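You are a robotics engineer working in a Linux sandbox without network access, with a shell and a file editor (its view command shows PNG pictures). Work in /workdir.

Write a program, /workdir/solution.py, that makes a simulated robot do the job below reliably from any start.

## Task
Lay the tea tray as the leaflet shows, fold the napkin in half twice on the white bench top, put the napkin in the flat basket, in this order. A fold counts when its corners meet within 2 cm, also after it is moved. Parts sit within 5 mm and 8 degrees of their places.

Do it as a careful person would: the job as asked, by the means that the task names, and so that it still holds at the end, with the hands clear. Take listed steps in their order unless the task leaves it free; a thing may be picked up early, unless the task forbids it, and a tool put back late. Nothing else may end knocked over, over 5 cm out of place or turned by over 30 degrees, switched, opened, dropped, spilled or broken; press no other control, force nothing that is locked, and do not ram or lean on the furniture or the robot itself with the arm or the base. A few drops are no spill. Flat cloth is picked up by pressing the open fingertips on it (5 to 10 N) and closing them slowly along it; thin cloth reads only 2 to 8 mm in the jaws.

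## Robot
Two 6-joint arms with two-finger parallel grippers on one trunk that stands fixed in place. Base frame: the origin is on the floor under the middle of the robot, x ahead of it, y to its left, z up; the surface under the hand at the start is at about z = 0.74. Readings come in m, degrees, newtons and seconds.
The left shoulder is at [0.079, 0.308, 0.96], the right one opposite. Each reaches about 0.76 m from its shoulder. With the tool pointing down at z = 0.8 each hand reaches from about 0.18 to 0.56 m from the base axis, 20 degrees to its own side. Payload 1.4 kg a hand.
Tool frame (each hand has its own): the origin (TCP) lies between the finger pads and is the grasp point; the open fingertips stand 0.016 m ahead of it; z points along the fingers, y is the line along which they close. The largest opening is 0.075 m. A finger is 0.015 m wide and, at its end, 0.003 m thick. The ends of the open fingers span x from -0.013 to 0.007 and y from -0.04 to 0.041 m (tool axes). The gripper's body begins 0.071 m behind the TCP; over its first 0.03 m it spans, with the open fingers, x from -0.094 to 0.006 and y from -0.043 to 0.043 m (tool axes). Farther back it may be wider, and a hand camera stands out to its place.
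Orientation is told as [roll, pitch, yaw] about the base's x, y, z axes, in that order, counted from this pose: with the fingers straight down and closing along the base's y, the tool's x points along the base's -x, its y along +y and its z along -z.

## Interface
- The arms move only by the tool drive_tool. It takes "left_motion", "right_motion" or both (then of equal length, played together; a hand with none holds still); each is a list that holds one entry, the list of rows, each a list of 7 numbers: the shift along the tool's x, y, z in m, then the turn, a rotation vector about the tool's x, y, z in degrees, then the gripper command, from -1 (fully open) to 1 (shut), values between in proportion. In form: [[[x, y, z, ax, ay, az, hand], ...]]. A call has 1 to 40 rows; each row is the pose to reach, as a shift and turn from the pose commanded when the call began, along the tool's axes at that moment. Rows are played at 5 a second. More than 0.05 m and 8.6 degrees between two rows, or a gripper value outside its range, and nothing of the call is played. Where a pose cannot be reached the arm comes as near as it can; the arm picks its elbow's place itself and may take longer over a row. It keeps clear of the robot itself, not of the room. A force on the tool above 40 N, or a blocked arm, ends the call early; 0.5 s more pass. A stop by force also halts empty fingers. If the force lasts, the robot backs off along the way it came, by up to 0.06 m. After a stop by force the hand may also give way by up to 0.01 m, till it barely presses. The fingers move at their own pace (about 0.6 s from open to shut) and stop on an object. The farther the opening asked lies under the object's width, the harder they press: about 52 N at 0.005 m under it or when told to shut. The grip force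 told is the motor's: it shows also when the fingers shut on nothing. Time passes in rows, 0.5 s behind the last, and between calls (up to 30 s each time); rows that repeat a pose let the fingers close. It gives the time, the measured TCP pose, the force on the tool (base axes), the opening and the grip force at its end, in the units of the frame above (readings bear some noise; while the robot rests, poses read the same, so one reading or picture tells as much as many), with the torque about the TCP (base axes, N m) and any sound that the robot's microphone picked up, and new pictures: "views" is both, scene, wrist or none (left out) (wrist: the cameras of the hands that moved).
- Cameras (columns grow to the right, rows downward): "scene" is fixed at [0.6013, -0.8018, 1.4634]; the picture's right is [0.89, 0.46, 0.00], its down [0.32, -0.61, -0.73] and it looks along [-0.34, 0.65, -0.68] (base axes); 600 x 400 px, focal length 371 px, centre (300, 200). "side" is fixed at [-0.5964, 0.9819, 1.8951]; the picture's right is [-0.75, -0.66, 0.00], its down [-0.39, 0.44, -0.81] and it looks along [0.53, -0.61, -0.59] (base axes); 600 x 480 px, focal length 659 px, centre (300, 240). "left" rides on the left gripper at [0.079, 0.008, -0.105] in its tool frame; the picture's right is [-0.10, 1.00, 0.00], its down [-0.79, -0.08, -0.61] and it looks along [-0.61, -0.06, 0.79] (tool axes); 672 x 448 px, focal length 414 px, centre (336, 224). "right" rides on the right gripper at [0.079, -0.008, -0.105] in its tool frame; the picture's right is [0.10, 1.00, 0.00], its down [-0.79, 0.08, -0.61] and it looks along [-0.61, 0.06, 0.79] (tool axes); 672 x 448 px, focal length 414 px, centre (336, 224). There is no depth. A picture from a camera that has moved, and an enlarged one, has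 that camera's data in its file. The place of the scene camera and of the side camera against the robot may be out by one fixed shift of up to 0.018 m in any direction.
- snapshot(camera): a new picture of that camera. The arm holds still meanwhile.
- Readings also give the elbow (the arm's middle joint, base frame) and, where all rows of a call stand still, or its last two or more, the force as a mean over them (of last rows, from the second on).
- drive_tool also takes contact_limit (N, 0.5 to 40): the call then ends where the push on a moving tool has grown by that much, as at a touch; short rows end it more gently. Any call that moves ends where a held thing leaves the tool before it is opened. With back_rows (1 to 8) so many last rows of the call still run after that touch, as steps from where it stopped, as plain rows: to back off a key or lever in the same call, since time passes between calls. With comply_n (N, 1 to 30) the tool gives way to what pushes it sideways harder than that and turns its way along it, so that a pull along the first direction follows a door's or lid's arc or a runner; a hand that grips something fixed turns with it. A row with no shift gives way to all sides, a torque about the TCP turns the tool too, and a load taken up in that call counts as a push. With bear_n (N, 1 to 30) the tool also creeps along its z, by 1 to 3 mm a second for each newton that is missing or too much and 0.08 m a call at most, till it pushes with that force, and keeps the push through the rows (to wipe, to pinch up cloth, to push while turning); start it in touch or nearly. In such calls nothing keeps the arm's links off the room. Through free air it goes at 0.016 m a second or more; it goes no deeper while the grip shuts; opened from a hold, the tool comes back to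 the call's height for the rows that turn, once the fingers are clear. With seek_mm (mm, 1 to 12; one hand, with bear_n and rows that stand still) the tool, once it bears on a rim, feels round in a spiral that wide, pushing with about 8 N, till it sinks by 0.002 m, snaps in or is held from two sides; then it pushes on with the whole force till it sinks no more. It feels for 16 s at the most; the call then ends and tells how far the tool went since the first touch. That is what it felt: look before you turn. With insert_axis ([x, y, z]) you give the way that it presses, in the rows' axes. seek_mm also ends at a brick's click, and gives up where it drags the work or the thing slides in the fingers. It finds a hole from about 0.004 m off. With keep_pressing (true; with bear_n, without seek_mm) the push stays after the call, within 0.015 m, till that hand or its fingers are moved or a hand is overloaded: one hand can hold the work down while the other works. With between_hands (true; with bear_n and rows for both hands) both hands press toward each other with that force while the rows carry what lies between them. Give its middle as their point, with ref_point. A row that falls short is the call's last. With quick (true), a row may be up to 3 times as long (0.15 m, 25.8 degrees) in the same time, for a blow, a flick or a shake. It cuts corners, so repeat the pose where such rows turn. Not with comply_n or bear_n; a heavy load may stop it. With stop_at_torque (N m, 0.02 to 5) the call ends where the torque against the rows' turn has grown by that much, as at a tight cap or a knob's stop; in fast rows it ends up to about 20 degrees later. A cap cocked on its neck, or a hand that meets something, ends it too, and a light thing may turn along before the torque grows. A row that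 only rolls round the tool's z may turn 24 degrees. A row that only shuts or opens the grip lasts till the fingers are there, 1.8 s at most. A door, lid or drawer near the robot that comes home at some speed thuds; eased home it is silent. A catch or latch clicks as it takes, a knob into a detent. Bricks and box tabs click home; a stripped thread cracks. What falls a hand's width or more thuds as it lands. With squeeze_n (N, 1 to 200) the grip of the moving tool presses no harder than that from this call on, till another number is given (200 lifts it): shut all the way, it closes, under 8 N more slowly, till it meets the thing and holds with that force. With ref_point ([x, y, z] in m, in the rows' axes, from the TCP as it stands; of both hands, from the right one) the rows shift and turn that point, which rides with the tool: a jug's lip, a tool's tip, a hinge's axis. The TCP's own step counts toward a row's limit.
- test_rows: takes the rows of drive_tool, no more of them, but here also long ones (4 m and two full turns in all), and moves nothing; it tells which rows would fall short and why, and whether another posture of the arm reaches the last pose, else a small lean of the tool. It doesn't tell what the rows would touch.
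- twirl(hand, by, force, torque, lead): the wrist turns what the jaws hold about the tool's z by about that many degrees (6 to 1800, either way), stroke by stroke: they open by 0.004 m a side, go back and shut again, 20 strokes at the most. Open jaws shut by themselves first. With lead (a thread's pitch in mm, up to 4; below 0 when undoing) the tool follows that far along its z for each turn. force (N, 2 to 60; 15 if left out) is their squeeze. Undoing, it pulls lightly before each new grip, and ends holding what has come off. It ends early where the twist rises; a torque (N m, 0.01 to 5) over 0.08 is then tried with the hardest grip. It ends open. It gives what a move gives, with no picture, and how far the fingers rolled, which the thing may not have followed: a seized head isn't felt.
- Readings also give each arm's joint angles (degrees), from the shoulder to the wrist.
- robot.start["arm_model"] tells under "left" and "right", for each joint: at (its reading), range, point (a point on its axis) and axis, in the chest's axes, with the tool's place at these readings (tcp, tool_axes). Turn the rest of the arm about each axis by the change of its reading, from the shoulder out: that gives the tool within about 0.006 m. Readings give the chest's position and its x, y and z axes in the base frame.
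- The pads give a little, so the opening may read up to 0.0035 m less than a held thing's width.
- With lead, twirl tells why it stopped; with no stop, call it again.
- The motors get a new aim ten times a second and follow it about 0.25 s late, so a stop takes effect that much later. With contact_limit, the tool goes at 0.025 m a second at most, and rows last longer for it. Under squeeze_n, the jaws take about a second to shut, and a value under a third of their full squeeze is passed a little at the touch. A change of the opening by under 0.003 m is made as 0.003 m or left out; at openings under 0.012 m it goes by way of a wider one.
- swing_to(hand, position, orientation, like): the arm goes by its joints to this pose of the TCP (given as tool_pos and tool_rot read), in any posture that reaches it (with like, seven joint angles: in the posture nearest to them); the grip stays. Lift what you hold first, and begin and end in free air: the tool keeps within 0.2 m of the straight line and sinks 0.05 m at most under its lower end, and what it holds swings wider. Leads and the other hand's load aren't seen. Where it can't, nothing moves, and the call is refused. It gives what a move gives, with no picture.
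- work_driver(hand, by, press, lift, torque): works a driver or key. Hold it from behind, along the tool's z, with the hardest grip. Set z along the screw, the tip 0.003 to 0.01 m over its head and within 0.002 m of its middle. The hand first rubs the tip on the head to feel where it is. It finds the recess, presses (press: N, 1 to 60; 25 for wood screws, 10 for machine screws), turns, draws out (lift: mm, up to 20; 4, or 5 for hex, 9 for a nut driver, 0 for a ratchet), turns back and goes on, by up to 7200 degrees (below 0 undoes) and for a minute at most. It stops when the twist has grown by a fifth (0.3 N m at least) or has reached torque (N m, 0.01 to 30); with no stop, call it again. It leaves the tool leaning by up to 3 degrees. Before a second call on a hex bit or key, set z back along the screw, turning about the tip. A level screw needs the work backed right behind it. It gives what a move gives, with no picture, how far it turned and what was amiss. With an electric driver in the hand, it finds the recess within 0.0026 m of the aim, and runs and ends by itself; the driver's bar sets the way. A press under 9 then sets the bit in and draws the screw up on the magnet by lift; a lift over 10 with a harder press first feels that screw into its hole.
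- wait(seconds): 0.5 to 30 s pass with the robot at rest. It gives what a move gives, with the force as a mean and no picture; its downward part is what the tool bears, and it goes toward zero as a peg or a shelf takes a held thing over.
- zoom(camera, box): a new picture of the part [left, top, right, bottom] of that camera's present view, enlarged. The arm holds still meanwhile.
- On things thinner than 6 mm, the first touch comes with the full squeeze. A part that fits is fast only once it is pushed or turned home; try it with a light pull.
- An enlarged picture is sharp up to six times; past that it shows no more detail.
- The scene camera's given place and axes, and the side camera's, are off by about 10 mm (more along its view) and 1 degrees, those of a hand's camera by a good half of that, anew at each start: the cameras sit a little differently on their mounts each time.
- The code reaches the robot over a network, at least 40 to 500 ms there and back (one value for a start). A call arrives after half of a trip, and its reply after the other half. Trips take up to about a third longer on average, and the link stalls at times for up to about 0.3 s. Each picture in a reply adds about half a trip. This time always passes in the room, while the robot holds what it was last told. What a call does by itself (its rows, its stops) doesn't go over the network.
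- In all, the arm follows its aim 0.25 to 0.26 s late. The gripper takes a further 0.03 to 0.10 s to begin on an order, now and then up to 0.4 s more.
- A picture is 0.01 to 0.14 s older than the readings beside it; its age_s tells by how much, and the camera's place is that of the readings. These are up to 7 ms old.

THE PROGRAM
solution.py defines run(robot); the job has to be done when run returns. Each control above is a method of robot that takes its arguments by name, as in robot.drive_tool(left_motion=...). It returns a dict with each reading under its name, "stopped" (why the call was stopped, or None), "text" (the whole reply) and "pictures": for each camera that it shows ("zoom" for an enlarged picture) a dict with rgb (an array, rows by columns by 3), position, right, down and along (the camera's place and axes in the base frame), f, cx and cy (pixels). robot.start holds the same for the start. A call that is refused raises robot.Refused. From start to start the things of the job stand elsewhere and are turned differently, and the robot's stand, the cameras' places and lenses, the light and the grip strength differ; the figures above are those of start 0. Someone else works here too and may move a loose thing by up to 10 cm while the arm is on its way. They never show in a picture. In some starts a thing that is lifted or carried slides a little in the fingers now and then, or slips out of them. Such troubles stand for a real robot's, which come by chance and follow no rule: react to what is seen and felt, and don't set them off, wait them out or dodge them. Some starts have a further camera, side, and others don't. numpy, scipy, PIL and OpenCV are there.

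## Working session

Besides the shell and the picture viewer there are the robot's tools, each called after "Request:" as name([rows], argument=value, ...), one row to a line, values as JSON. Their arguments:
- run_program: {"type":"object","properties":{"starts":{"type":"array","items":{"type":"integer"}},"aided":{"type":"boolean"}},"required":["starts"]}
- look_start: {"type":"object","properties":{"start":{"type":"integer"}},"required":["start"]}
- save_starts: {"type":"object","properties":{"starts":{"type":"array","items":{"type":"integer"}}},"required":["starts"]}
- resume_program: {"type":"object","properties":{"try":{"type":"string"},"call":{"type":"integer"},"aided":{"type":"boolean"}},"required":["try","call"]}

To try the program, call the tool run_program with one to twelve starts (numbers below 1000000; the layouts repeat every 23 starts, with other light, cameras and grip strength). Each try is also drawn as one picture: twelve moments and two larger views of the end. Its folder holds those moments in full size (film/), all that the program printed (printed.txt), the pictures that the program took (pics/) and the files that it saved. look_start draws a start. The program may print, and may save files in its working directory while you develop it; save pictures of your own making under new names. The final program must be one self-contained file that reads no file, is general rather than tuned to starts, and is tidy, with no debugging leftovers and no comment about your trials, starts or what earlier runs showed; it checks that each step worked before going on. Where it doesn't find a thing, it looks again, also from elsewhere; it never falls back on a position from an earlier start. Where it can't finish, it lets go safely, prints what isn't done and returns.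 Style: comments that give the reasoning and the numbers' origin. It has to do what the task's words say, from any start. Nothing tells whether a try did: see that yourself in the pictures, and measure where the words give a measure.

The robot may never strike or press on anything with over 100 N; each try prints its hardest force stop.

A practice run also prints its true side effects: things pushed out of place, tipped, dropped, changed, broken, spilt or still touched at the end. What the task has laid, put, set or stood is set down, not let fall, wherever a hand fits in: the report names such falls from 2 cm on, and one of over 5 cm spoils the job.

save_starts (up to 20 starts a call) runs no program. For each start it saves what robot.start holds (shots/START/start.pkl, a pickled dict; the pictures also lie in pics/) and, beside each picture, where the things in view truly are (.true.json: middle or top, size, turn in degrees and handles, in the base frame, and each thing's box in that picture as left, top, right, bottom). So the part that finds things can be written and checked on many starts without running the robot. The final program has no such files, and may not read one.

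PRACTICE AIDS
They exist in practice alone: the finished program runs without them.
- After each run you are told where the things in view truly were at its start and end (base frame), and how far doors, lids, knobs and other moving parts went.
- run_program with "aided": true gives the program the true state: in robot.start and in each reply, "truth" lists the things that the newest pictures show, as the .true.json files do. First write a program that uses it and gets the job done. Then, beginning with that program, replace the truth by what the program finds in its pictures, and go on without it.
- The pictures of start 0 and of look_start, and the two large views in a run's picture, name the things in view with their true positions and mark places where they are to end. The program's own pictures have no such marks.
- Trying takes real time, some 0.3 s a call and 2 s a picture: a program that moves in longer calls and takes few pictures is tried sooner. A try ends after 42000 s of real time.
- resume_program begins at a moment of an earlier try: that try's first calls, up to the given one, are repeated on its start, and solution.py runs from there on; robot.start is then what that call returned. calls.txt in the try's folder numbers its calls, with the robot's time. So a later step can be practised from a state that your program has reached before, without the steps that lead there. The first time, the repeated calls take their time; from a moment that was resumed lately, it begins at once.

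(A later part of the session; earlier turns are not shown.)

```bash
cd /workdir; cat src/82_pinch.py src/80_napkin.py; cat exp/probe.py
```

```text
# ---------------------------------------------------------------- hands at the cloth

class Pinch(namedtuple('Pinch', 'arm tips way lean tilt spin')):
    """A hand at the cloth, known by the middle of its fingertips.

    From straight down the fingers lean toward the compass direction `way` and tilt to the left of it.
    With a spin of 90 degrees about themselves, either way round, they close along `way`.
    """

    @property
    def axes(self):
        return about_z(self.way) @ turn([0, -self.lean, 0]) @ turn([self.tilt, 0, 0]) @ FINGERS_DOWN @ about_z(self.spin)

    def shifted(self, by):
        return self._replace(tips=self.tips + by)

    def backed(self, by):
        return self.shifted(-by * self.axes[:, 2])

    def opened(self, gap):
        """Where the hand is once it has opened this far with its lower finger staying put."""
        across_jaws = self.axes[:, 1]
        return self.shifted(gap / 2 * np.sign(across_jaws[2]) * across_jaws)

    def toward(self, other, share):
        return Pinch(self.arm, *(a + share * (b - a) for a, b in zip(self[1:], other[1:])))

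    def posture(self, seed=None):
        return self.arm.solve(self.tips - FINGERTIP * self.axes[:, 2], self.axes, seed)

    def reached(self, seed):
        """The posture, with the fingers leaning outward by as much as a bent elbow demands."""
        level = flat(self.arm.bearing(self.tips)[0] - np.pi / 2)
        for lean in rad(np.arange(0, 25, 2)):
            axes = turn(lean * level) @ self.axes
            q = self.arm.solve(self.tips - FINGERTIP * axes[:, 2], axes, seed)
            if q is not None and q[2] > TIGHT_ELBOW:
                return q
        q = self.posture(seed)
        if q is None:
            raise Trouble(f'the {self.arm.side} arm does not reach that far')
        return q


# A pinch that the cloth calls for; the changes of its way, lean, tilt and spin (degrees) that the cloth
# puts up with; the opening; and a function that gives the other pinches that go with it.
Station = namedtuple('Station', 'pinch leeway gap company', defaults=(((), (), (), ()), 0.0, lambda pinch: []))
Plan = namedtuple('Plan', 'cost stages')
NO_PLAN = Plan(np.inf, None)
TIGHT_ELBOW = rad(31)


def strain(value, easy, limit):
    """A cost that grows from 0, where a value is easy, to 3 at its limit, and has no end beyond that."""
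    share = (value - easy) / (limit - easy)
    return np.inf if share > 1 else 3 * max(0.0, share) ** 2


class Planner:
    """Picks, within the stations' leeway, pinches that the arms reach with ease and that keep them clear."""

    def __init__(self, room):
        self.room = room
        self.gauges = {arm: room.gauge(arm, alone=True, touching=True) for arm in room.body.arms}

    def fit(self, station, change):
        """The station's pinch with a change, what it costs the arm, and the balls that fill the arm."""
        pinch = Pinch(*station.pinch[:2], *(np.array(station.pinch[2:]) + rad(change)))
        cost, balls = 0.0, []
        for one in [pinch] + station.company(pinch):
            q = one.posture()
            if q is None or q[2] < TIGHT_ELBOW:
                return pinch, np.inf, None
            play = np.minimum(q - one.arm.low, one.arm.high - q).min()
            cost = max(cost, strain(q[2], EASY_ELBOW + 0.1, TIGHT_ELBOW) + strain(play, rad(12), rad(1))
                       + strain(self.gauges[one.arm](q, station.gap), 0.02, 0.002))
            balls.append(arm_balls(one.arm, q, station.gap))
        return pinch, cost, [np.concatenate(column) for column in zip(*balls)]

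    def choose(self, stage, changes_before, limit):
        """The cheapest pinches for one stage: (cost, pinches, their changes). Ten degrees of change cost 1."""
        offers = [[((abs(change).sum() + abs(change - before).sum() / 2) / 10, change, cache(partial(self.fit, station, change)))
                   for change in np.array(list(product(*((0, *more) for more in station.leeway))))]
                  for station, before in zip(stage, changes_before)]
        best = limit, None, None
        for offer in sorted(product(*offers), key=lambda offer: sum(cost for cost, _, _ in offer)):
            costs, changes, fits = zip(*offer)
            if sum(costs) >= best[0]:
                break
            pinches, strains, balls = zip(*(fit() for fit in fits))
            cost = sum(costs) + sum(strains)
            if cost < best[0] and len(balls) == 2:
                (one, radii), (other, other_radii) = balls
                cost += strain((cdist(one, other) - radii[:, None] - other_radii).min(), 0.018, 0.004)
            if cost < best[0]:
                best = cost, list(pinches), changes
        return best

    def arrange(self, stages, limit=np.inf):
        """A plan, cheaper than `limit`, for stages that each hold a station for one hand or for both."""
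        total, chosen, changes = 0.0, [], {}
        for stage in stages:
            arms = [station.pinch.arm for station in stage]
            cost, pinches, new = self.choose(stage, [changes.get(arm, 0) for arm in arms], limit - total)
            if not pinches:
                return NO_PLAN
            total, chosen = total + cost, chosen + [pinches]
            changes.update(zip(arms, new))
        return Plan(total, chosen)


def move(room, stages, step=0.012, rows=None, **options):
    """Move the hands together through stages, each a pinch for every hand, by `step` a row or in so many rows a stage."""
    tracks = {pinch.arm: [pinch.arm.goal] for pinch in stages[0]}
    for before, after in zip([[arm.pinch for arm in tracks]] + stages, stages):
        count = rows or 1 + int(max(max(np.linalg.norm(b.tips - a.tips) / step, np.linalg.norm(turn_of(b.axes @ a.axes.T)) / rad(6))
                                    for a, b in zip(before, after)))
        for (a, b), row in product(zip(before, after), range(count)):
            tracks[a.arm].append(a.toward(b, (row + 1) / count).reached(tracks[a.arm][-1]))
    if not room.body.play({arm: track[1:] for arm, track in tracks.items()}, cloth=True, **options):
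        raise Trouble('a hand was stopped at the napkin')
    for pinch in stages[-1]:
        pinch.arm.pinch = pinch


def raised(pinches, by):
    return [pinch.shifted(by * UP) for pinch in pinches]


def hover(room, pinch, gap):
    """Take the open hand to a pinch by a clear way."""
    goal = pinch.posture()
    if goal is None or not room.go(pinch.arm, goal, gap):
        raise Trouble(f'no clear way for the {pinch.arm.side} hand to the napkin')
    pinch.arm.pinch = pinch


def feel_bench(arm, height):
    """The middle of the fingertips is known to be this far above the bench: take the arm's error in height out."""
    arm.shift = arm.shift - (arm.tips()[2] - BENCH - height) * UP


def change_jaws(room, pinches, gap):
    """Go to these pinches while the opening changes in step, by 8 mm a row."""
    count = 2 + int(abs(gap - pinches[0].arm.jaws) / 0.008)
    move(room, [pinches], rows=count, gaps={pinch.arm: np.linspace(pinch.arm.jaws, gap, count + 1)[1:] for pinch in pinches})


def shut(room, pinches, pushes=None):
    """Shut the jaws slowly, which a low squeeze does, and then hard."""
    move(room, [pinches], rows=1, gaps={pinch.arm: 0.0 for pinch in pinches}, pushes=pushes, squeeze_n=30)
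    move(room, [pinches], rows=3, pushes=pushes, squeeze_n=200)


def check_cloth(pinches, least):
    """The jaws read 1.1 mm on one ply and 1.6 to 2.2 mm on two."""
    for pinch in pinches:
        if pinch.arm.gap < least:
            raise Trouble(f'the {pinch.arm.side} hand has not got hold of the napkin')


def let_go(room, pinches, gap=0.016):
    """Open just enough, and draw the fingers out along themselves."""
    wide = [pinch.opened(gap) for pinch in pinches]
    change_jaws(room, wide, gap)
    move(room, [[pinch.backed(0.05) for pinch in wide]], 0.008)


def press(room, pinches, force):
    """Press the fingertips on the cloth, a millimetre thick, till the force reads right; gives the pushes for that."""
    pushes = {pinch.arm: 0.0 for pinch in pinches}
    for _ in range(4):
        more = {arm: np.clip(push + force - arm.force[2], 0, 20) for arm, push in pushes.items()}
        for pinch in pinches:
            feel_bench(pinch.arm, 0.001)
            pinch.arm.goal, pinch.arm.pinch = pinch.posture(pinch.arm.goal), pinch
        move(room, [pinches], rows=5, pushes={arm: np.interp(range(1, 6), [0, 3], [pushes[arm], more[arm]]) for arm in more})
        pushes = more
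        if all(abs(arm.force[2] - force) < 1.5 for arm in pushes):
            break
    for arm in pushes:
        feel_bench(arm, 0.001)
    return pushes


def pinch_up(room, pinches, gap):
    """Press open fingertips on flat cloth and close them along it, which raises a ridge between them."""
    for pinch in raised(pinches, 0.05):
        hover(room, pinch, gap)
    move(room, [raised(pinches, 0.012)])
    room.body.settle([pinch.arm for pinch in pinches], 0.001, 3)
    move(room, [raised(pinches, -0.004)], 0.004)
    pushes = press(room, pinches, 11)
    shut(room, pinches, pushes)
    move(room, [pinches], rows=3, pushes={arm: np.linspace(push, 0, 4)[1:] for arm, push in pushes.items()})
    for pinch in pinches:
        feel_bench(pinch.arm, 0.001)
    check_cloth(pinches, 0.0008)


def astride(pinch, gap):
    """The open hand that shuts to this pinch with its lower fingertip keeping its height."""
    return pinch.shifted(gap / 2 * abs(pinch.axes[2, 1]) * UP)


def crease_company(gap, pinch):
    beside = astride(pinch, gap).shifted(-0.02 * flat(pinch.way))
    return [astride(pinch, gap), beside, beside.shifted(0.04 * UP)]


def take_crease(room, pinch, gap):
    """Grip a crease without pressing on it, which would shift the layers: the lower finger skims the bench."""
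    over, beside, above = crease_company(gap, pinch)
    hover(room, above, gap)
    move(room, [raised([beside], 0.008)])
    room.body.settle([pinch.arm], 0.001, 3)
    move(room, [raised([beside], -0.007)] * 2, 0.004)
    feel_bench(pinch.arm, over.tips[2] - pinch.tips[2])
    move(room, [raised([beside], 0.022), raised([over], 0.022), [over]], 0.008)
    room.body.settle([pinch.arm], 0.001, 3)
    change_jaws(room, [pinch], 0.012)
    shut(room, [pinch])
    check_cloth([pinch], 0.0008)


# ---------------------------------------------------------------- seeing the napkin

NAPKIN = Kind('napkin', None, [((0.14, 0.8), (-0.1, 0.035))], None)
CLOTH_GRID = grid_over([0.13, -0.62], [0.76, 0.42], 0.001)


class Sheet(namedtuple('Sheet', 'origin way')):
    """A frame on the bench, in millimetres and degrees: v runs toward the compass direction `way`, u to its right."""

    @property
    def u(self):
        return flat(self.way - np.pi / 2)

    @property
    def v(self):
        return flat(self.way)

    def at(self, u, v, z=0):
        return at_height(self.origin, BENCH) + (u * self.u + v * self.v + z * UP) / 1000

    def local(self, points):
        return (points - self.at(0, 0)) @ np.c_[self.u, self.v, UP] * 1000

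    def moved(self, u, v):
        return Sheet(self.at(u, v), self.way)

    def pinch(self, arm, u, v, z, way, lean, tilt, spin):
        return Pinch(arm, self.at(u, v, z), self.way + rad(way), *rad([lean, tilt, spin]))


def off_tray(room, points):
    """The tray's wood is reddish too, so it must not count as cloth."""
    return (abs(room.tray.local(points)[..., :2]) > TRAY_HALF + 0.008).any(axis=-1)


class Cloth:
    """The napkin's outline as seen from above, pieced together from pictures; its edges lie about `level`."""

    def __init__(self, room, views, level):
        red, shown = np.zeros((2, *CLOTH_GRID.shape[:2]))
        for view in (view.without(room.parts) for view in views):
            red += view.from_above(tint_of(view, NAPKIN), CLOTH_GRID, level)
            shown += view.from_above(view.clear, CLOTH_GRID, level)
        red = red / np.maximum(shown, 0.9) * off_tray(room, np.insert(CLOTH_GRID, 2, BENCH, axis=-1))
        # Closing by 15 mm takes out the white stripes.
        mask = cv2.morphologyEx((red > 0.5).astype(np.uint8), cv2.MORPH_CLOSE, np.ones((15, 15)))
        contour = max(cv2.findContours(mask, cv2.RETR_EXTERNAL, cv2.CHAIN_APPROX_NONE)[0], key=len, default=())
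        if len(contour) < 120:
            raise Trouble('the napkin is not to be seen')
        columns, rows = contour[:, 0].T
        self.outline = np.insert(CLOTH_GRID[rows, columns], 2, BENCH, axis=1)
        self.sure = cv2.erode((shown > 0.9).astype(np.uint8), np.ones((15, 15)))[rows, columns] > 0
        (x, y), self.size, degrees = cv2.minAreaRect(self.outline[:, :2].astype(np.float32))
        self.middle, self.way = np.array([x, y, BENCH]), rad(degrees)

    def farthest(self, direction):
        return self.outline[(self.outline @ direction).argmax()]

    def hem(self, point, outward):
        """Where the line through a point leaves the outline in this direction."""
        near = self.outline[abs((self.outline - point) @ cross(UP, outward)) < 0.007]
        if not len(near):
            raise Trouble('the napkin has an odd shape')
        reach = (near - point) @ outward
        return point + np.median(reach[reach > reach.max() - 0.008]) * outward

    def middle_of_side(self, outward):
        """The point of a side that lies halfway between the two hems that meet it."""
        along = cross(UP, outward)
        ends = [self.hem(self.farthest(outward + way) - 0.018 * outward, way) for way in (along, -along)]
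        return self.hem((ends[0] + ends[1]) / 2, outward)

    def squared(self, way):
        """The frame in the outline's middle that runs along its sides and most nearly this way."""
        return Sheet(self.middle, way + wrapped(4 * (self.way - way)) / 4)

    def near_left(self, way):
        """The frame in the near left corner that runs along the near side, a crease.

        The crease's rounded back shows about 5 mm inside of where a finger meets it.
        """
        rough = self.squared(way)
        quarter = np.ptp(rough.local(self.outline)[:, 0]) / 4
        a, b = (self.hem(rough.at(u, 0), -rough.v) for u in (-1.3 * quarter, 1.3 * quarter))
        sheet = Sheet(a, heading(b - a) + np.pi / 2)
        left = self.hem(sheet.at(0, 35), -sheet.u)
        return Sheet(self.hem(left + 0.02 * sheet.u, -sheet.v), sheet.way).moved(-25, -6)


def find_napkin(room, spot, level):
    """Look at the napkin, which lay about this spot, till all of its outline has been seen, or nearly all."""
    views, cloth = [], None
    for swing in (0, -35, 35, -60, 60, 15):
        views += islice(looks_at(room, spot, [swing], 0, 0.38), 1)
        with suppress(Trouble):
            cloth = Cloth(room, views, level)
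            if cloth.sure.mean() > 0.97:
                break
            spot = cloth.outline[~cloth.sure].mean(axis=0)
    if not cloth or cloth.sure.mean() < 0.8:
        raise Trouble('the napkin is not to be seen whole')
    return cloth


def flat_corner(room, view, near, outward):
    """The corner, pointing `outward`, of cloth that lies flat within 5 cm of a place."""
    cloth = Cloth(room, [view], BENCH + 0.002)
    reach = np.where(np.linalg.norm(cloth.outline - near, axis=1) < 0.05, cloth.outline @ outward, -np.inf)
    if not np.isfinite(reach.max()) or not cloth.sure[reach.argmax()]:
        raise Trouble('the lower corner of the napkin is not to be seen')
    return cloth.outline[reach.argmax()]


def raised_corner(room, views, near, outward):
    """The corner, pointing `outward`, of cloth that stands in the air near a place, where two sight lines cross."""
    across_rays = []
    for view in views:
        pixels = grid_over([0.5, 0.5], view.size, 1).swapaxes(0, 1)
        red = tint_of(view, NAPKIN) * view.without(room.parts).clear * off_tray(room, view.on_level(pixels, TRAY_RIM))
        expected, beyond = view.pixels(np.array([near, near + 0.01 * outward]))
        pieces = cv2.connectedComponents(((red > 0.5) & (np.linalg.norm(pixels - expected, axis=2) < 90)).astype(np.uint8))[1]
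        sizes = np.bincount(pieces.ravel())
        cloth = pixels[(pieces > 0) & (sizes[pieces] > 60)]
        if not len(cloth):
            raise Trouble('the raised corner of the napkin is not to be seen')
        ray = unit(view.rays(cloth[(cloth @ (beyond - expected)).argmax()]))
        across_rays.append(np.eye(3) - np.outer(ray, ray))
    return np.linalg.solve(sum(across_rays), sum(plane @ view.place for plane, view in zip(across_rays, views)))


ROOM=[None]; ORDER=[2,1,0,3]
SHOTS={'fin':(40,90,40),'apex':(90,70,60),'low':(75,70,20),'gripped':(100,70,10),'entry':(0,200,10),'in':(0,0,20)}
def fmt(L): return [str(l.round().astype(int).tolist()).replace(' ','') for l in np.atleast_2d(L)]
def picture(tag,at,arm=None):
    robot=LOG[0]; robot.tag=tag
    if arm: robot.snapshot(camera=arm.side)
    else: shot(robot,at,55)
    robot.tag=''
def probe(label,sheet,value=None,idx=None):
    robot=LOG[0]; C=nap(robot); gaps=['%.1f'%(a.gap*1e3) for a in ROOM[0].body.arms]
    if label in SHOTS and PICS[0]: picture(label,sheet.at(*SHOTS[label]))
    if C is None: trace(label,'no truth',*gaps); return value
    C=C[ORDER]; L=sheet.local(C)
    if idx is not None:
        true=C[idx:idx+2].mean(0); miss=value-true
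        if idx==0: miss[2]=0
        trace(label,*fmt(L),'seen',*fmt(sheet.local(value)),'off %d'%(np.linalg.norm(miss)*1e3)); return value if np.linalg.norm(miss)<TRUST[0] else (true if idx else at_height(true,BENCH))
    if label in('down','low','packet','gripped','entry','in','done','basket'):
        trace(label,*fmt(L-L.mean(0)),'at',*fmt(L.mean(0)),'MAX %d'%(cdist(C,C).max()*1e3),*gaps,'' if value is None else round(value))
    else: trace(label,*fmt(L),*gaps,'' if value is None else round(value))
PICS=[True]; TRUST=[.012]
def guarded(body):
    def run(robot):
        robot,room,n=setup(robot); ROOM[0]=room
        try: body(robot,room,n)
        except Trouble as e:
            import traceback; trace('GAVE UP',e,[f.name+str(f.lineno) for f in traceback.extract_tb(e.__traceback__)])
        except Exception:
            import traceback; trace(traceback.format_exc()); print('CRASH')
        finally: save_room(robot,room)
    return run
def devs(name,plan):
    trace('PLAN',name,round(plan.cost,1))
```

```bash
cd /workdir; cat src/50_room.py src/60_survey.py src/25_body.py
```

```text
# ---------------------------------------------------------------- keeping clear

def finger_balls():
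    """Balls (x, y, z, radius) that fill one finger, in the tool frame with y from its inner face."""
    balls = []
    for z in (0.014, 0.008, 0.001, -0.008, -0.019, -0.032, -0.047, -0.062):
        radius = np.interp(z, [-0.07, -0.051, -0.013, 0.016], [0.026, 0.021, 0.007, 0.003]) / 2
        far = np.interp(z, [-0.065, -0.033, 0.001, 0.016], [-0.09, -0.048, -0.018, -0.0054])
        count = int((0.006 - far) / max(2.5 * radius, 0.008)) + 1
        balls += [(x, radius, z, radius) for x in np.linspace(far + radius, 0.006 - radius, count)]
    return np.array(balls)


FINGER_BALLS = finger_balls()
OPEN_FINGERS = np.vstack([(FINGER_BALLS + [0, FULL_GAP / 2, 0, 0]) * [1, side, 1, 1] for side in (1, -1)])
# The gripper's body, the wrist behind it (0.044 off the TCP) and the camera's rod, with some room to spare.
HAND_BALLS = np.array([(x, y, -0.09, 0.022) for x in (-0.076, -0.044, -0.012) for y in (-0.028, 0, 0.028)]
                      + [(-0.044, 0, z, 0.04) for z in (-0.125, -0.16, -0.2)]
                      + [(x, 0, -0.116, 0.012) for x in (0.005, 0.025, 0.045, 0.065)])
# The slab that carries the shoulders, as the robot's own reach test bounds it.
SLAB_FRONT, SLAB_TOP, SLAB_HALF = 0.15, 0.85, 0.52
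# From the camera toward the middle of what the fingers leave free of its picture (tool axes).
SIGHT_LINE = np.array([-0.454, 0.0, 0.891])
RISES = (0, 0.008, 0.016, 0.028, 0.042, 0.06, 0.085, 0.12, 0.16)


def arm_balls(arm, q, gap):
    """Balls that fill the arm from its elbow on: (centres, radii), the fingers' first."""
    place, axes, joints = arm.true_chain(q)
    finger = FINGER_BALLS + [0, gap / 2, 0, 0]
    camera = np.r_[arm.mount - 0.009 * arm.mount_axes[:, 2], 0.017]
    hand = np.vstack([finger, finger * [1, -1, 1, 1], HAND_BALLS, camera])
    motor = joints[5] + 0.065 * unit(cross(cross(axes[:, 2], joints[4] - joints[5]), axes[:, 2])) + 0.03 * -axes[:, 2]
    links = np.vstack([motor, np.linspace(joints[3], joints[2], 6), np.linspace(joints[2], joints[1], 6)[1:4]])
    return np.vstack([place + hand[:, :3] @ axes.T, links]), np.r_[hand[:, 3], np.full(len(links), 0.045)]


def rim_points(landmark, half, top):
    """Points along the top of a landmark's rectangular rim."""
    t = np.linspace(-1, 1, 60)
    square = np.vstack([np.c_[t, 0 * t + side][:, ::way] for side in (-1, 1) for way in (-1, 1)])
    return np.c_[landmark.place[:2] + square * half @ landmark.axes[:2, :2].T, np.full(len(square), top)]


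class Room:
    """What is known to stand on the bench, and the ways round it."""

    def __init__(self, body):
        self.body, self.parts = body, []
        self.tray = self.basket = None
        self.leaflet = Leaflet([0.63, 0.0, BENCH], 0.0, 1.0)
        self.unknown = 0.08        # up to this height anything may stand, till the parts are found
        self.label_known = False   # whether the tin's turn has been read off an edge of its label

    def others(self, part):
        return [other for other in self.parts if other is not part]

    def note_label(self, tin, view, others=()):
        self.label_known |= read_label(tin, view, others, guess=not self.label_known)

    def gauge(self, arm, near=(), alone=False, touching=False):
        """A function that tells the least distance of the arm (posture, opening) from everything.

        The parts in `near` are being worked on and may come 8 mm closer. `alone` leaves the other arm out,
        and `touching` lets the fingers come down on the bench.
        """
        things = [part.at(part.kind.shape.skin) for part in self.parts if part not in near and part is not arm.load]
        things += [rim_points(thing, half, top) for thing, half, top
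                   in ((self.tray, TRAY_HALF, TRAY_RIM), (self.basket, BASKET_HALF, BASKET_RIM)) if thing]
        trees = [(cKDTree(np.vstack(points)), allowance) for points, allowance
                 in ((things, 0.0), ([part.at(part.kind.shape.skin) for part in near], 0.008)) if points]
        other = self.body.other(arm)
        other_centres, other_radii = arm_balls(other, other.goal, other.jaws)
        fingers, ground = 2 * len(FINGER_BALLS), BENCH + self.unknown
        load = arm.load and arm.held[0] + arm.load.kind.shape.skin[::3] @ arm.held[1].T

        def clearance(q, gap):
            centres, radii = arm_balls(arm, q, gap)
            distances = [] if alone else [(cdist(centres, other_centres) - radii[:, None] - other_radii).min() - 0.01]
            centres, radii = centres[:-3], radii[:-3]
            distances.append((centres[fingers:, 2] - radii[fingers:]).min() - ground)
            distances += [] if touching else [centres[:, 2].min() - ground + 0.012]
            if load is not None:
                place, axes = arm.pose(q)
                centres, radii = np.vstack([centres, place + load @ axes.T]), np.r_[radii, np.zeros(len(load))]
            for gaps in (from_trunk(centres), self.leaflet.distance(centres),
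                         *(tree.query(centres, distance_upper_bound=0.1)[0] + more for tree, more in trees)):
                distances.append((gaps - radii).min())
            # The robot refuses to bring the camera or the open fingers near its trunk, and goes by its readings in that.
            place, axes = arm.chain(q)[:2]
            guarded = np.vstack([OPEN_FINGERS, np.r_[MOUNTS[arm.side][0], 0.006]])
            return min(*distances, (from_trunk(place + guarded[:, :3] @ axes.T) - guarded[:, 3]).min() - 0.02)
        return clearance

    def route(self, arm, goal, gap, near=()):
        """Postures from where the arm is to `goal` that keep clear, or None.

        A part may slip from the fingers, so it stays upright and as low as it can: each 25 mm
        above its lower end counts as much as going the way once more.
        """
        clearance = self.gauge(arm, near)
        ends = [(arm.pose(q)[0], clearance(q, gap) - 0.002) for q in (arm.goal, goal)]

        def clear(q):
            # 15 mm all round, or what the two ends leave while the hand is near them.
            return q is not None and clearance(q, gap) > min(
                0.015, *(space + 0.1 * apart(arm.pose(q)[0], end) for end, space in ends))
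        best, least = None, np.inf
        for bow in (0, 0.04, -0.04, 0.08, -0.08, 0.13, -0.13, 0.2, -0.2):
            stations = sweep(arm, arm.goal, goal, bow)
            places = np.array([place for place, _, _ in stations])
            steps = np.linalg.norm(np.gradient(places, axis=0), axis=1) + 1e-3
            rises, cost = [], steps.sum()
            for step, (place, axes, seed) in zip(steps, stations):
                if cost < least:
                    rises.append(next((rise for rise in RISES if clear(drawn_in(arm, place + rise * UP, axes, seed))), np.inf))
                    cost += step * rises[-1] / (0.025 if arm.load else 0.2)
            if cost < least:
                track = over_rises(arm, stations, rises, goal)
                if track and all(map(clear, track)):
                    best, least = track, cost
        return best

    def follow(self, arm, track, step=0.04, gap=None, **options):
        """Move through postures in free air."""
        if not self.body.play({arm: paced(arm, track, step)}, None if gap is None else {arm: gap}, **options):
            self.body.renew_aim(arm)
            raise Trouble(f'the {arm.side} arm was stopped on its way')

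    def go(self, arm, goal, gap=FULL_GAP, near=()):
        """Take the empty hand to a posture; False if there is no clear way."""
        track = self.route(arm, goal, max(gap, arm.jaws), near)
        if track:
            self.follow(arm, track, gap=gap)
        return bool(track)

    def park(self, arm):
        """Take the hand up and out to its own side."""
        goal = arm.solve(np.array([0.22, 0.55 * arm.sign, 1.02]), hand_axes(0.9 * arm.sign, 0.3))
        if abs(goal - arm.goal).max() > 0.2 and not self.go(arm, goal):
            raise Trouble(f'no way to take the {arm.side} arm aside')

    def peer(self, arm, spot, yaw, tilt, distance):
        """A picture of a spot, from as near to this direction (degrees) and distance as can be, or None."""
        clearance = self.gauge(arm)
        options = product((0, 15, -15, 35, -35), (0, 8, -8, 16, 26, 36), (1, 0.88, 1.12, 0.76, 1.3))
        for swing, lean, share in sorted(options, key=lambda o: abs(o[0]) / 2 + abs(o[1]) + 60 * abs(o[2] - 1)):
            axes = hand_axes(rad(yaw + swing), rad(tilt + lean))
            goal = arm.solve(spot - axes @ (share * distance * SIGHT_LINE + arm.mount), axes)
            try:
                if goal is not None and goal[2] > EASY_ELBOW and clearance(goal, FULL_GAP) > 0.02 and self.go(arm, goal):
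                    return self.body.look(arm)
            except Trouble:
                break
        return None


def from_trunk(points):
    """Distance of points from the slab and the two shoulder posts on it."""
    x, y, z = points.T
    beyond = np.maximum(np.c_[x - SLAB_FRONT, abs(y) - SLAB_HALF, z - SLAB_TOP], 0)
    return np.minimum(np.linalg.norm(beyond, axis=1), np.maximum(np.hypot(x - 0.06, abs(y) - 0.3) - 0.06, z - 1.02))


def drawn_in(arm, place, axes, seed):
    """The posture for a pose; where reach runs out, the hand draws back toward the shoulder. None if that fails."""
    there = arm.pose(seed)
    if np.allclose(there[0], place, atol=1e-4) and np.allclose(there[1], axes, atol=1e-3):
        return seed
    back = -flat(arm.bearing(place)[0])
    postures = (arm.solve(place + by * back, axes, seed) for by in (0, 0.008, 0.02, 0.04, 0.07, 0.11))
    return next((q for q in postures if q is not None and q[2] > min(seed[2], EASY_ELBOW) - 0.03), None)


def lifted(arm, q, z):
    """Postures that raise the TCP to a height, as far as it will go."""
    (place, axes), track = arm.pose(q), [q]
    for height in np.linspace(place[2], z, int((z - place[2]) / 0.015) + 2)[1:] if z > place[2] + 0.002 else ():
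        higher = drawn_in(arm, at_height(place, height), axes, track[-1])
        track += [] if higher is None else [higher]
    return track


def sweep(arm, start, end, bow):
    """Stations (place, axes, posture near it) on the joints' way, bowed aside in a half ellipse that deep."""
    p, far = arm.pose(start)[0], arm.pose(end)[0]
    aside = flat(heading(far - p) + np.pi / 2)
    count = int(max((np.linalg.norm(far - p) + 2 * abs(bow)) / 0.02, abs(end - start).max() / 0.12)) + 3
    stations = []
    for angle in np.linspace(0, np.pi, count):
        q = start + (end - start) * (angle / np.pi + (1 - np.cos(angle)) / 2) / 2
        place, axes = arm.pose(q)
        if arm.load:
            place, axes = at_height(place, min(p[2], far[2])), turn(cross(axes @ arm.held[1][:, 2], UP)) @ axes
        stations.append((place + bow * np.sin(angle) * aside, axes, q))
    return stations


def over_rises(arm, stations, rises, goal):
    """A track, in steps of 0.06 rad at most, that passes each station and its neighbours that high up, or None."""
    index = np.arange(len(rises))
    heights = np.array([place[2] for place, _, _ in stations]) + rises
    heights[[0, -1]] = np.maximum(heights[[0, -1]], [arm.pose(q)[0][2] for q in (arm.goal, goal)])
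    if arm.load or max(rises) > 0:
        heights = (heights - 0.025 * np.maximum(abs(index - index[:, None]) - 1, 0)).max(axis=1)
    corners = [drawn_in(arm, at_height(place, z), axes, seed) for (place, axes, seed), z in zip(stations, heights)]
    if any(q is None for q in corners):
        return None
    return filled(lifted(arm, arm.goal, heights[0]) + corners[1:-1] + lifted(arm, goal, heights[-1])[::-1], 0.06)


# ---------------------------------------------------------------- the survey

WORK_AREA = (0.19, -0.80), (0.86, 0.74)
# Looks over the left half of the bench, mirrored for the right: spot (x, y), yaw, tilt, distance.
# The first four cover it; the others see it from elsewhere.
OVERVIEW = [(0.32, 0.33, 0, 0, 0.38), (0.52, 0.50, 10, 12, 0.40), (0.54, 0.16, -10, 12, 0.40), (0.66, 0.34, 0, 22, 0.42),
            (0.36, 0.14, -40, 5, 0.38), (0.36, 0.54, 40, 5, 0.38), (0.58, 0.26, -45, 18, 0.40),
            (0.58, 0.46, 45, 18, 0.40), (0.62, 0.02, -20, 25, 0.40), (0.66, 0.62, 25, 25, 0.42)]
# Looks at a landmark (yaw, tilt, distance) that turn the wrist's three joints enough to tell their errors apart.
ROUND_LOOKS = [(0, 0, 0.34), (70, 0, 0.33), (-70, 0, 0.33), (40, 12, 0.35), (-40, 12, 0.35), (100, 10, 0.33),
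               (-100, 10, 0.33)]
SIDE_LOOKS = [(45, 15, 0.42), (80, 20, 0.45), (110, 20, 0.45)]


def overview(room, arm, looks):
    views = (room.peer(arm, np.array([x, arm.sign * y, BENCH]), arm.sign * yaw, tilt, distance)
             for x, y, yaw, tilt, distance in looks)
    return [view for view in views if view]


def looks_everywhere(room, looks):
    views = []
    for arm in room.body.arms:
        room.park(room.body.other(arm))
        views += overview(room, arm, looks)
    return views


def looks_at(room, spot, swings, tilt, distance):
    """Pictures of a spot by the nearer hand, from these directions off its straight way there, each when asked for."""
    arm = min(room.body.arms, key=lambda arm: arm.bearing(spot)[1])
    room.park(room.body.other(arm))
    ahead = np.degrees(arm.bearing(spot)[0])
    yield from filter(None, (room.peer(arm, spot, ahead + swing, tilt, distance) for swing in swings))


def sightings_of(landmark, views):
    """What these views tell of a landmark that is known only roughly, if they show enough of it."""
    found = []
    for view in views:
        score, seen = landmark.search(view, np.degrees(landmark.yaw) + np.arange(-15, 16, 5))
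        try:
            if score > 0.45:
                found.append(seen.sight(view)._replace(landmark=landmark))
        except Trouble:
            pass
    return found


def calibrate(room, arm, kind):
    """Find the landmark on an arm's side of the bench and calibrate the arm by it; gives it and the views taken."""
    room.park(room.body.other(arm))
    views = []
    for looks in (OVERVIEW[:4], OVERVIEW[4:]):
        views += overview(room, arm, looks)
        score, landmark = max((kind.search(view) for view in views), key=lambda match: match[0])
        if score > 0.62:
            break
    if score < 0.5:
        raise Trouble(f'the {kind.__name__.lower()} is not to be seen')
    close = [view for view in (room.peer(arm, landmark.place, *look) for look in ROUND_LOOKS) if view]
    # The tray ties the second arm into the first one's frame.
    across_bench = [view for view in (room.peer(arm, room.tray.place, *look) for look in SIDE_LOOKS if room.tray) if view]
    views += close + across_bench
    find_mount(arm, views)
    for view in views:
        view.recalibrate()
    sightings = sightings_of(landmark, close) + sightings_of(room.tray, across_bench)
    while len(sightings) >= 3:
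        misfits = fit_arm(arm, sightings, [landmark])
        if misfits.max() < 3:
            for view in views:
                view.recalibrate()
            return landmark, views
        del sightings[misfits.argmax()]
    raise Trouble(f'the {arm.side} arm could not be calibrated')


def find_parts(room, views):
    """Find the seven parts, looking again from elsewhere if one is not seen twice over."""
    for looks in (OVERVIEW[4:], OVERVIEW[:4], ()):
        # The teapot comes first, as bits of it look like its lid.
        parts = []
        for kind, count in ((TEAPOT, 1), (TIN, 1), (CUP, 3), (LID, 1), (STRAINER, 1)):
            parts += agreed_parts(kind, views, *WORK_AREA, BENCH, parts)[:count]
        if len(parts) == 7 and min(part.score for part in parts) > 0.55:
            break
        views = views + looks_everywhere(room, looks)
    if len(parts) < 7:
        raise Trouble('not all parts of the tea set are to be seen')
    room.parts, room.unknown = parts, 0.0
    tin = parts[1]
    for view in views:
        seek_label(room, tin, view)


def seek_label(room, tin, view):
    """Unless the tin's turn is known, learn what this view tells of it."""
    if view and not room.label_known and view.inside(view.pixels(tin.middle)):
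        seen = tin.fitted(view, standing(TIN), room.others(tin))
        if seen.score > 0.7:
            room.note_label(seen, view, room.others(tin))
            tin.axes = seen.axes


def survey(room):
    """Calibrate both arms and find everything on the bench."""
    room.tray, left_views = calibrate(room, room.body.left, Tray)
    room.basket, right_views = calibrate(room, room.body.right, Basket)
    room.leaflet = Leaflet.search(left_views + right_views)
    find_parts(room, left_views + right_views)


class Body:
    """Moves the arms and takes their pictures."""

    def __init__(self, robot):
        self.robot = robot
        self.left, self.right = self.arms = Arm(robot.start, 'left'), Arm(robot.start, 'right')

    def other(self, arm):
        return self.right if arm is self.left else self.left

    def take(self, reply):
        for arm in self.arms:
            arm.read(reply)
        return reply

    def play(self, tracks, gaps=None, pushes=None, cloth=False, **options):
        """Play joint tracks ({arm: rows}) of equal length; gaps and pushes give each arm's opening and downward push.

        Limp cloth can set off the robot's slip stop while it is still held, so with `cloth` the move goes on after that.
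        """
        count, first = len(next(iter(tracks.values()))), 0
        plans = {arm: (track, np.broadcast_to((gaps or {}).get(arm, arm.jaws), count),
                       np.broadcast_to((pushes or {}).get(arm, 0.0), count)) for arm, track in tracks.items()}
        while first < count:
            motions = {arm.side + '_motion': arm.rows(*(column[first:first + 40] for column in plan))
                       for arm, plan in plans.items()}
            reply = self.take(self.robot.drive_tool(**motions, **options))
            slip = cloth and re.search(r'row (\d+).*left the tool', reply['stopped'] or '')
            first += int(slip[1]) if slip else 40
            if slip:
                for arm in tracks:
                    arm.goal, arm.aim = arm.q.copy(), arm.chain(arm.q)[:2]
                first = min(first, count - 1)
            elif reply['stopped'] or 'out of reach' in reply['text']:
                for arm in tracks:
                    self.lose_aim(arm)
                return False
        return True

    @staticmethod
    def lose_aim(arm):
        """After a stop the robot's command lies about where the arm is."""
        arm.goal, arm.drag, arm.sag = arm.q.copy(), np.zeros(6), np.zeros(6)
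        arm.aim = arm.chain(arm.q)[:2]

    def renew_aim(self, arm):
        """In free air, command the present pose outright, so that the command is known again."""
        place, axes = arm.chain(arm.q)[:2]
        angles = Rotation.from_matrix(axes @ FINGERS_DOWN).as_euler('xyz', degrees=True)
        self.lose_aim(arm)
        try:
            self.take(self.robot.swing_to(hand=arm.side, position=place.tolist(), orientation=angles.tolist(),
                                          like=np.insert(np.degrees(arm.q), 2, 0.0).tolist()))
        except self.robot.Refused:
            pass

    def settle(self, arms, within=0.001, tries=4):
        """Nudge the command till the readings are at the goal."""
        for _ in range(tries):
            off = [arm for arm in arms if np.linalg.norm(arm.pose()[0] - arm.pose(arm.goal)[0]) > within]
            if not off:
                break
            for arm in off:
                arm.learn_miss()
            self.play({arm: [arm.goal] for arm in off})

    def look(self, arm):
        picture = self.robot.snapshot(camera=arm.side)['pictures'][arm.side]
        return View(picture, arm)


def filled(corners, step):
    """Joint postures with more put between them, so that no joint turns by over `step` at once."""
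    return [corners[0]] + [q for a, b in zip(corners, corners[1:])
                           for q in np.linspace(a, b, 2 + int(abs(b - a).max() / step))[1:]]


def paced(arm, corners, step, sweep=rad(6.5)):
    """Rows through joint postures, at most `step` metres and `sweep` apart, easing in and out."""
    fine = np.array(filled(corners, 0.1))
    poses = [arm.pose(q) for q in fine]
    lengths = [max(np.linalg.norm(b[0] - a[0]) / step, np.linalg.norm(turn_of(b[1] @ a[1].T)) / sweep, 1e-6)
               for a, b in zip(poses, poses[1:])]
    along = np.r_[0, np.cumsum(lengths)]
    count = int(np.ceil(along[-1] + 1))
    speeds = np.minimum(1, 0.5 * np.minimum(np.arange(1, count + 1), np.arange(count, 0, -1)))
    marks = np.cumsum(speeds) / speeds.sum() * along[-1]
    return np.array([np.interp(marks, along, column) for column in fine.T]).T


def straight(arm, start, place, axes, spacing=0.015):
    """Postures along a straight line from posture `start` to a pose, or None."""
    p, r = arm.pose(start)
    swing = turn_of(axes @ r.T)
    count = int(max(np.linalg.norm(place - p) / spacing, np.linalg.norm(swing) / 0.12)) + 1
    track = [start]
    for t in np.arange(1, count + 1) / count:
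        track.append(arm.solve(p + t * (place - p), turn(t * swing) @ r, track[-1]))
        if track[-1] is None:
            return None
    return track
```

```bash
cd /workdir; cat exp/devlog.py; cat seq.py; cat mk.sh build.sh; ls runs | tail -15; ls runs/039_start100
```

```text
import pickle, time
class Logged:
    """dev only: records every call"""
    def __init__(s,robot):
        s.__dict__.update(r=robot,start=robot.start,Refused=robot.Refused,log=[],tag='',last=robot.start,truth={})
    def __getattr__(s,n):
        f=getattr(s.r,n)
        def call(**k):
            r=f(**k)
            if 'clock' in r: s.last=r
            rec={a:b for a,b in r.items() if a!='pictures'}
            rec['pictures']={c:dict({a:b for a,b in p.items() if a!='rgb'},png=cv2.imencode('.png',np.asarray(p['rgb']))[1]) for c,p in r.get('pictures',{}).items()}
            s.log.append(dict(n=len(s.log)+1,call=n,args=k,tag=s.tag,r=rec))
            return r
        return call
    def extra(s): return [l for l in s.last['text'].split('\n') if not l.startswith(('left_','right_','chest','clock','left joints','right joints'))]
    def save(s,**k): pickle.dump(dict(start=s.start,log=s.log,**k),open('log.pkl','wb'))
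LOG=[None]
def trace(*a):
    r=LOG[0]; print(len(r.log) if r else '',*[np.array2string(x,precision=3,suppress_small=True,separator=',').replace(' ','') if isinstance(x,np.ndarray) else x for x in a],file=TRACE)
    if r and a[0] in('HOP',): r.tag=a[1]
import sys,io
TRACE=open('trace.txt','w',buffering=1)

def save_room(robot,room):
    robot.save(cal={a.side:(a.offset,a.shift,a.mount,a.mount_axes) for a in room.body.arms},marks=[t and (*t.place[:2],t.yaw) for t in (room.tray,room.basket)])
import sys
from dev_util import *
# seq.py cols scale tag run:start,...  all pictures of a tag ; optional slice a:b
cols=int(sys.argv[1]); sc=float(sys.argv[2]); ims=[];lab=[]
for spec in sys.argv[3:]:
    run,starts,tag,*sl=spec.split('/')
    for s in starts.split(','):
        L=loadlog(f'{run}_start{s}'); es=[e for e in L['log'] if e['r'].get('pictures') and e['tag']==tag]
        if sl: es=[es[int(i)] for i in sl[0].split(',') if -len(es)<=int(i)<len(es)]
        for e in es:
            im=pic(e)['rgb']
            if e['args'].get('camera') in('left','right'): im=im[::-1,::-1]
            ims.append(cv2.resize(im,(int(672*sc),int(448*sc)),interpolation=cv2.INTER_AREA)); lab.append(f"{s} {e['n']} {e['args'].get('camera','')[:1]}")
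sheet(ims,cols,'v/a.png',lab)
#!/bin/sh
cd /workdir; cat src/*.py exp/devlog.py exp/cals.py exp/nap.py "$@" > solution.py
#!/bin/bash
cd /workdir
if [ -z "$1" ]; then cat src/*.py > solution.py; else cat src/*.py exp/devlog.py "$@" > solution.py; fi
cat src/*.py > lib.py
python3 -c "import ast;ast.parse(open('solution.py').read())"; date
038_start111
038_start112
038_start21
039_start100
039_start101
039_start102
039_start103
039_start104
039_start106
039_start107
039_start108
039_start109
039_start111
039_start112
039_start21
calls.txt
film
film.png
log.pkl
pics
printed.txt
solution.py
trace.txt
```

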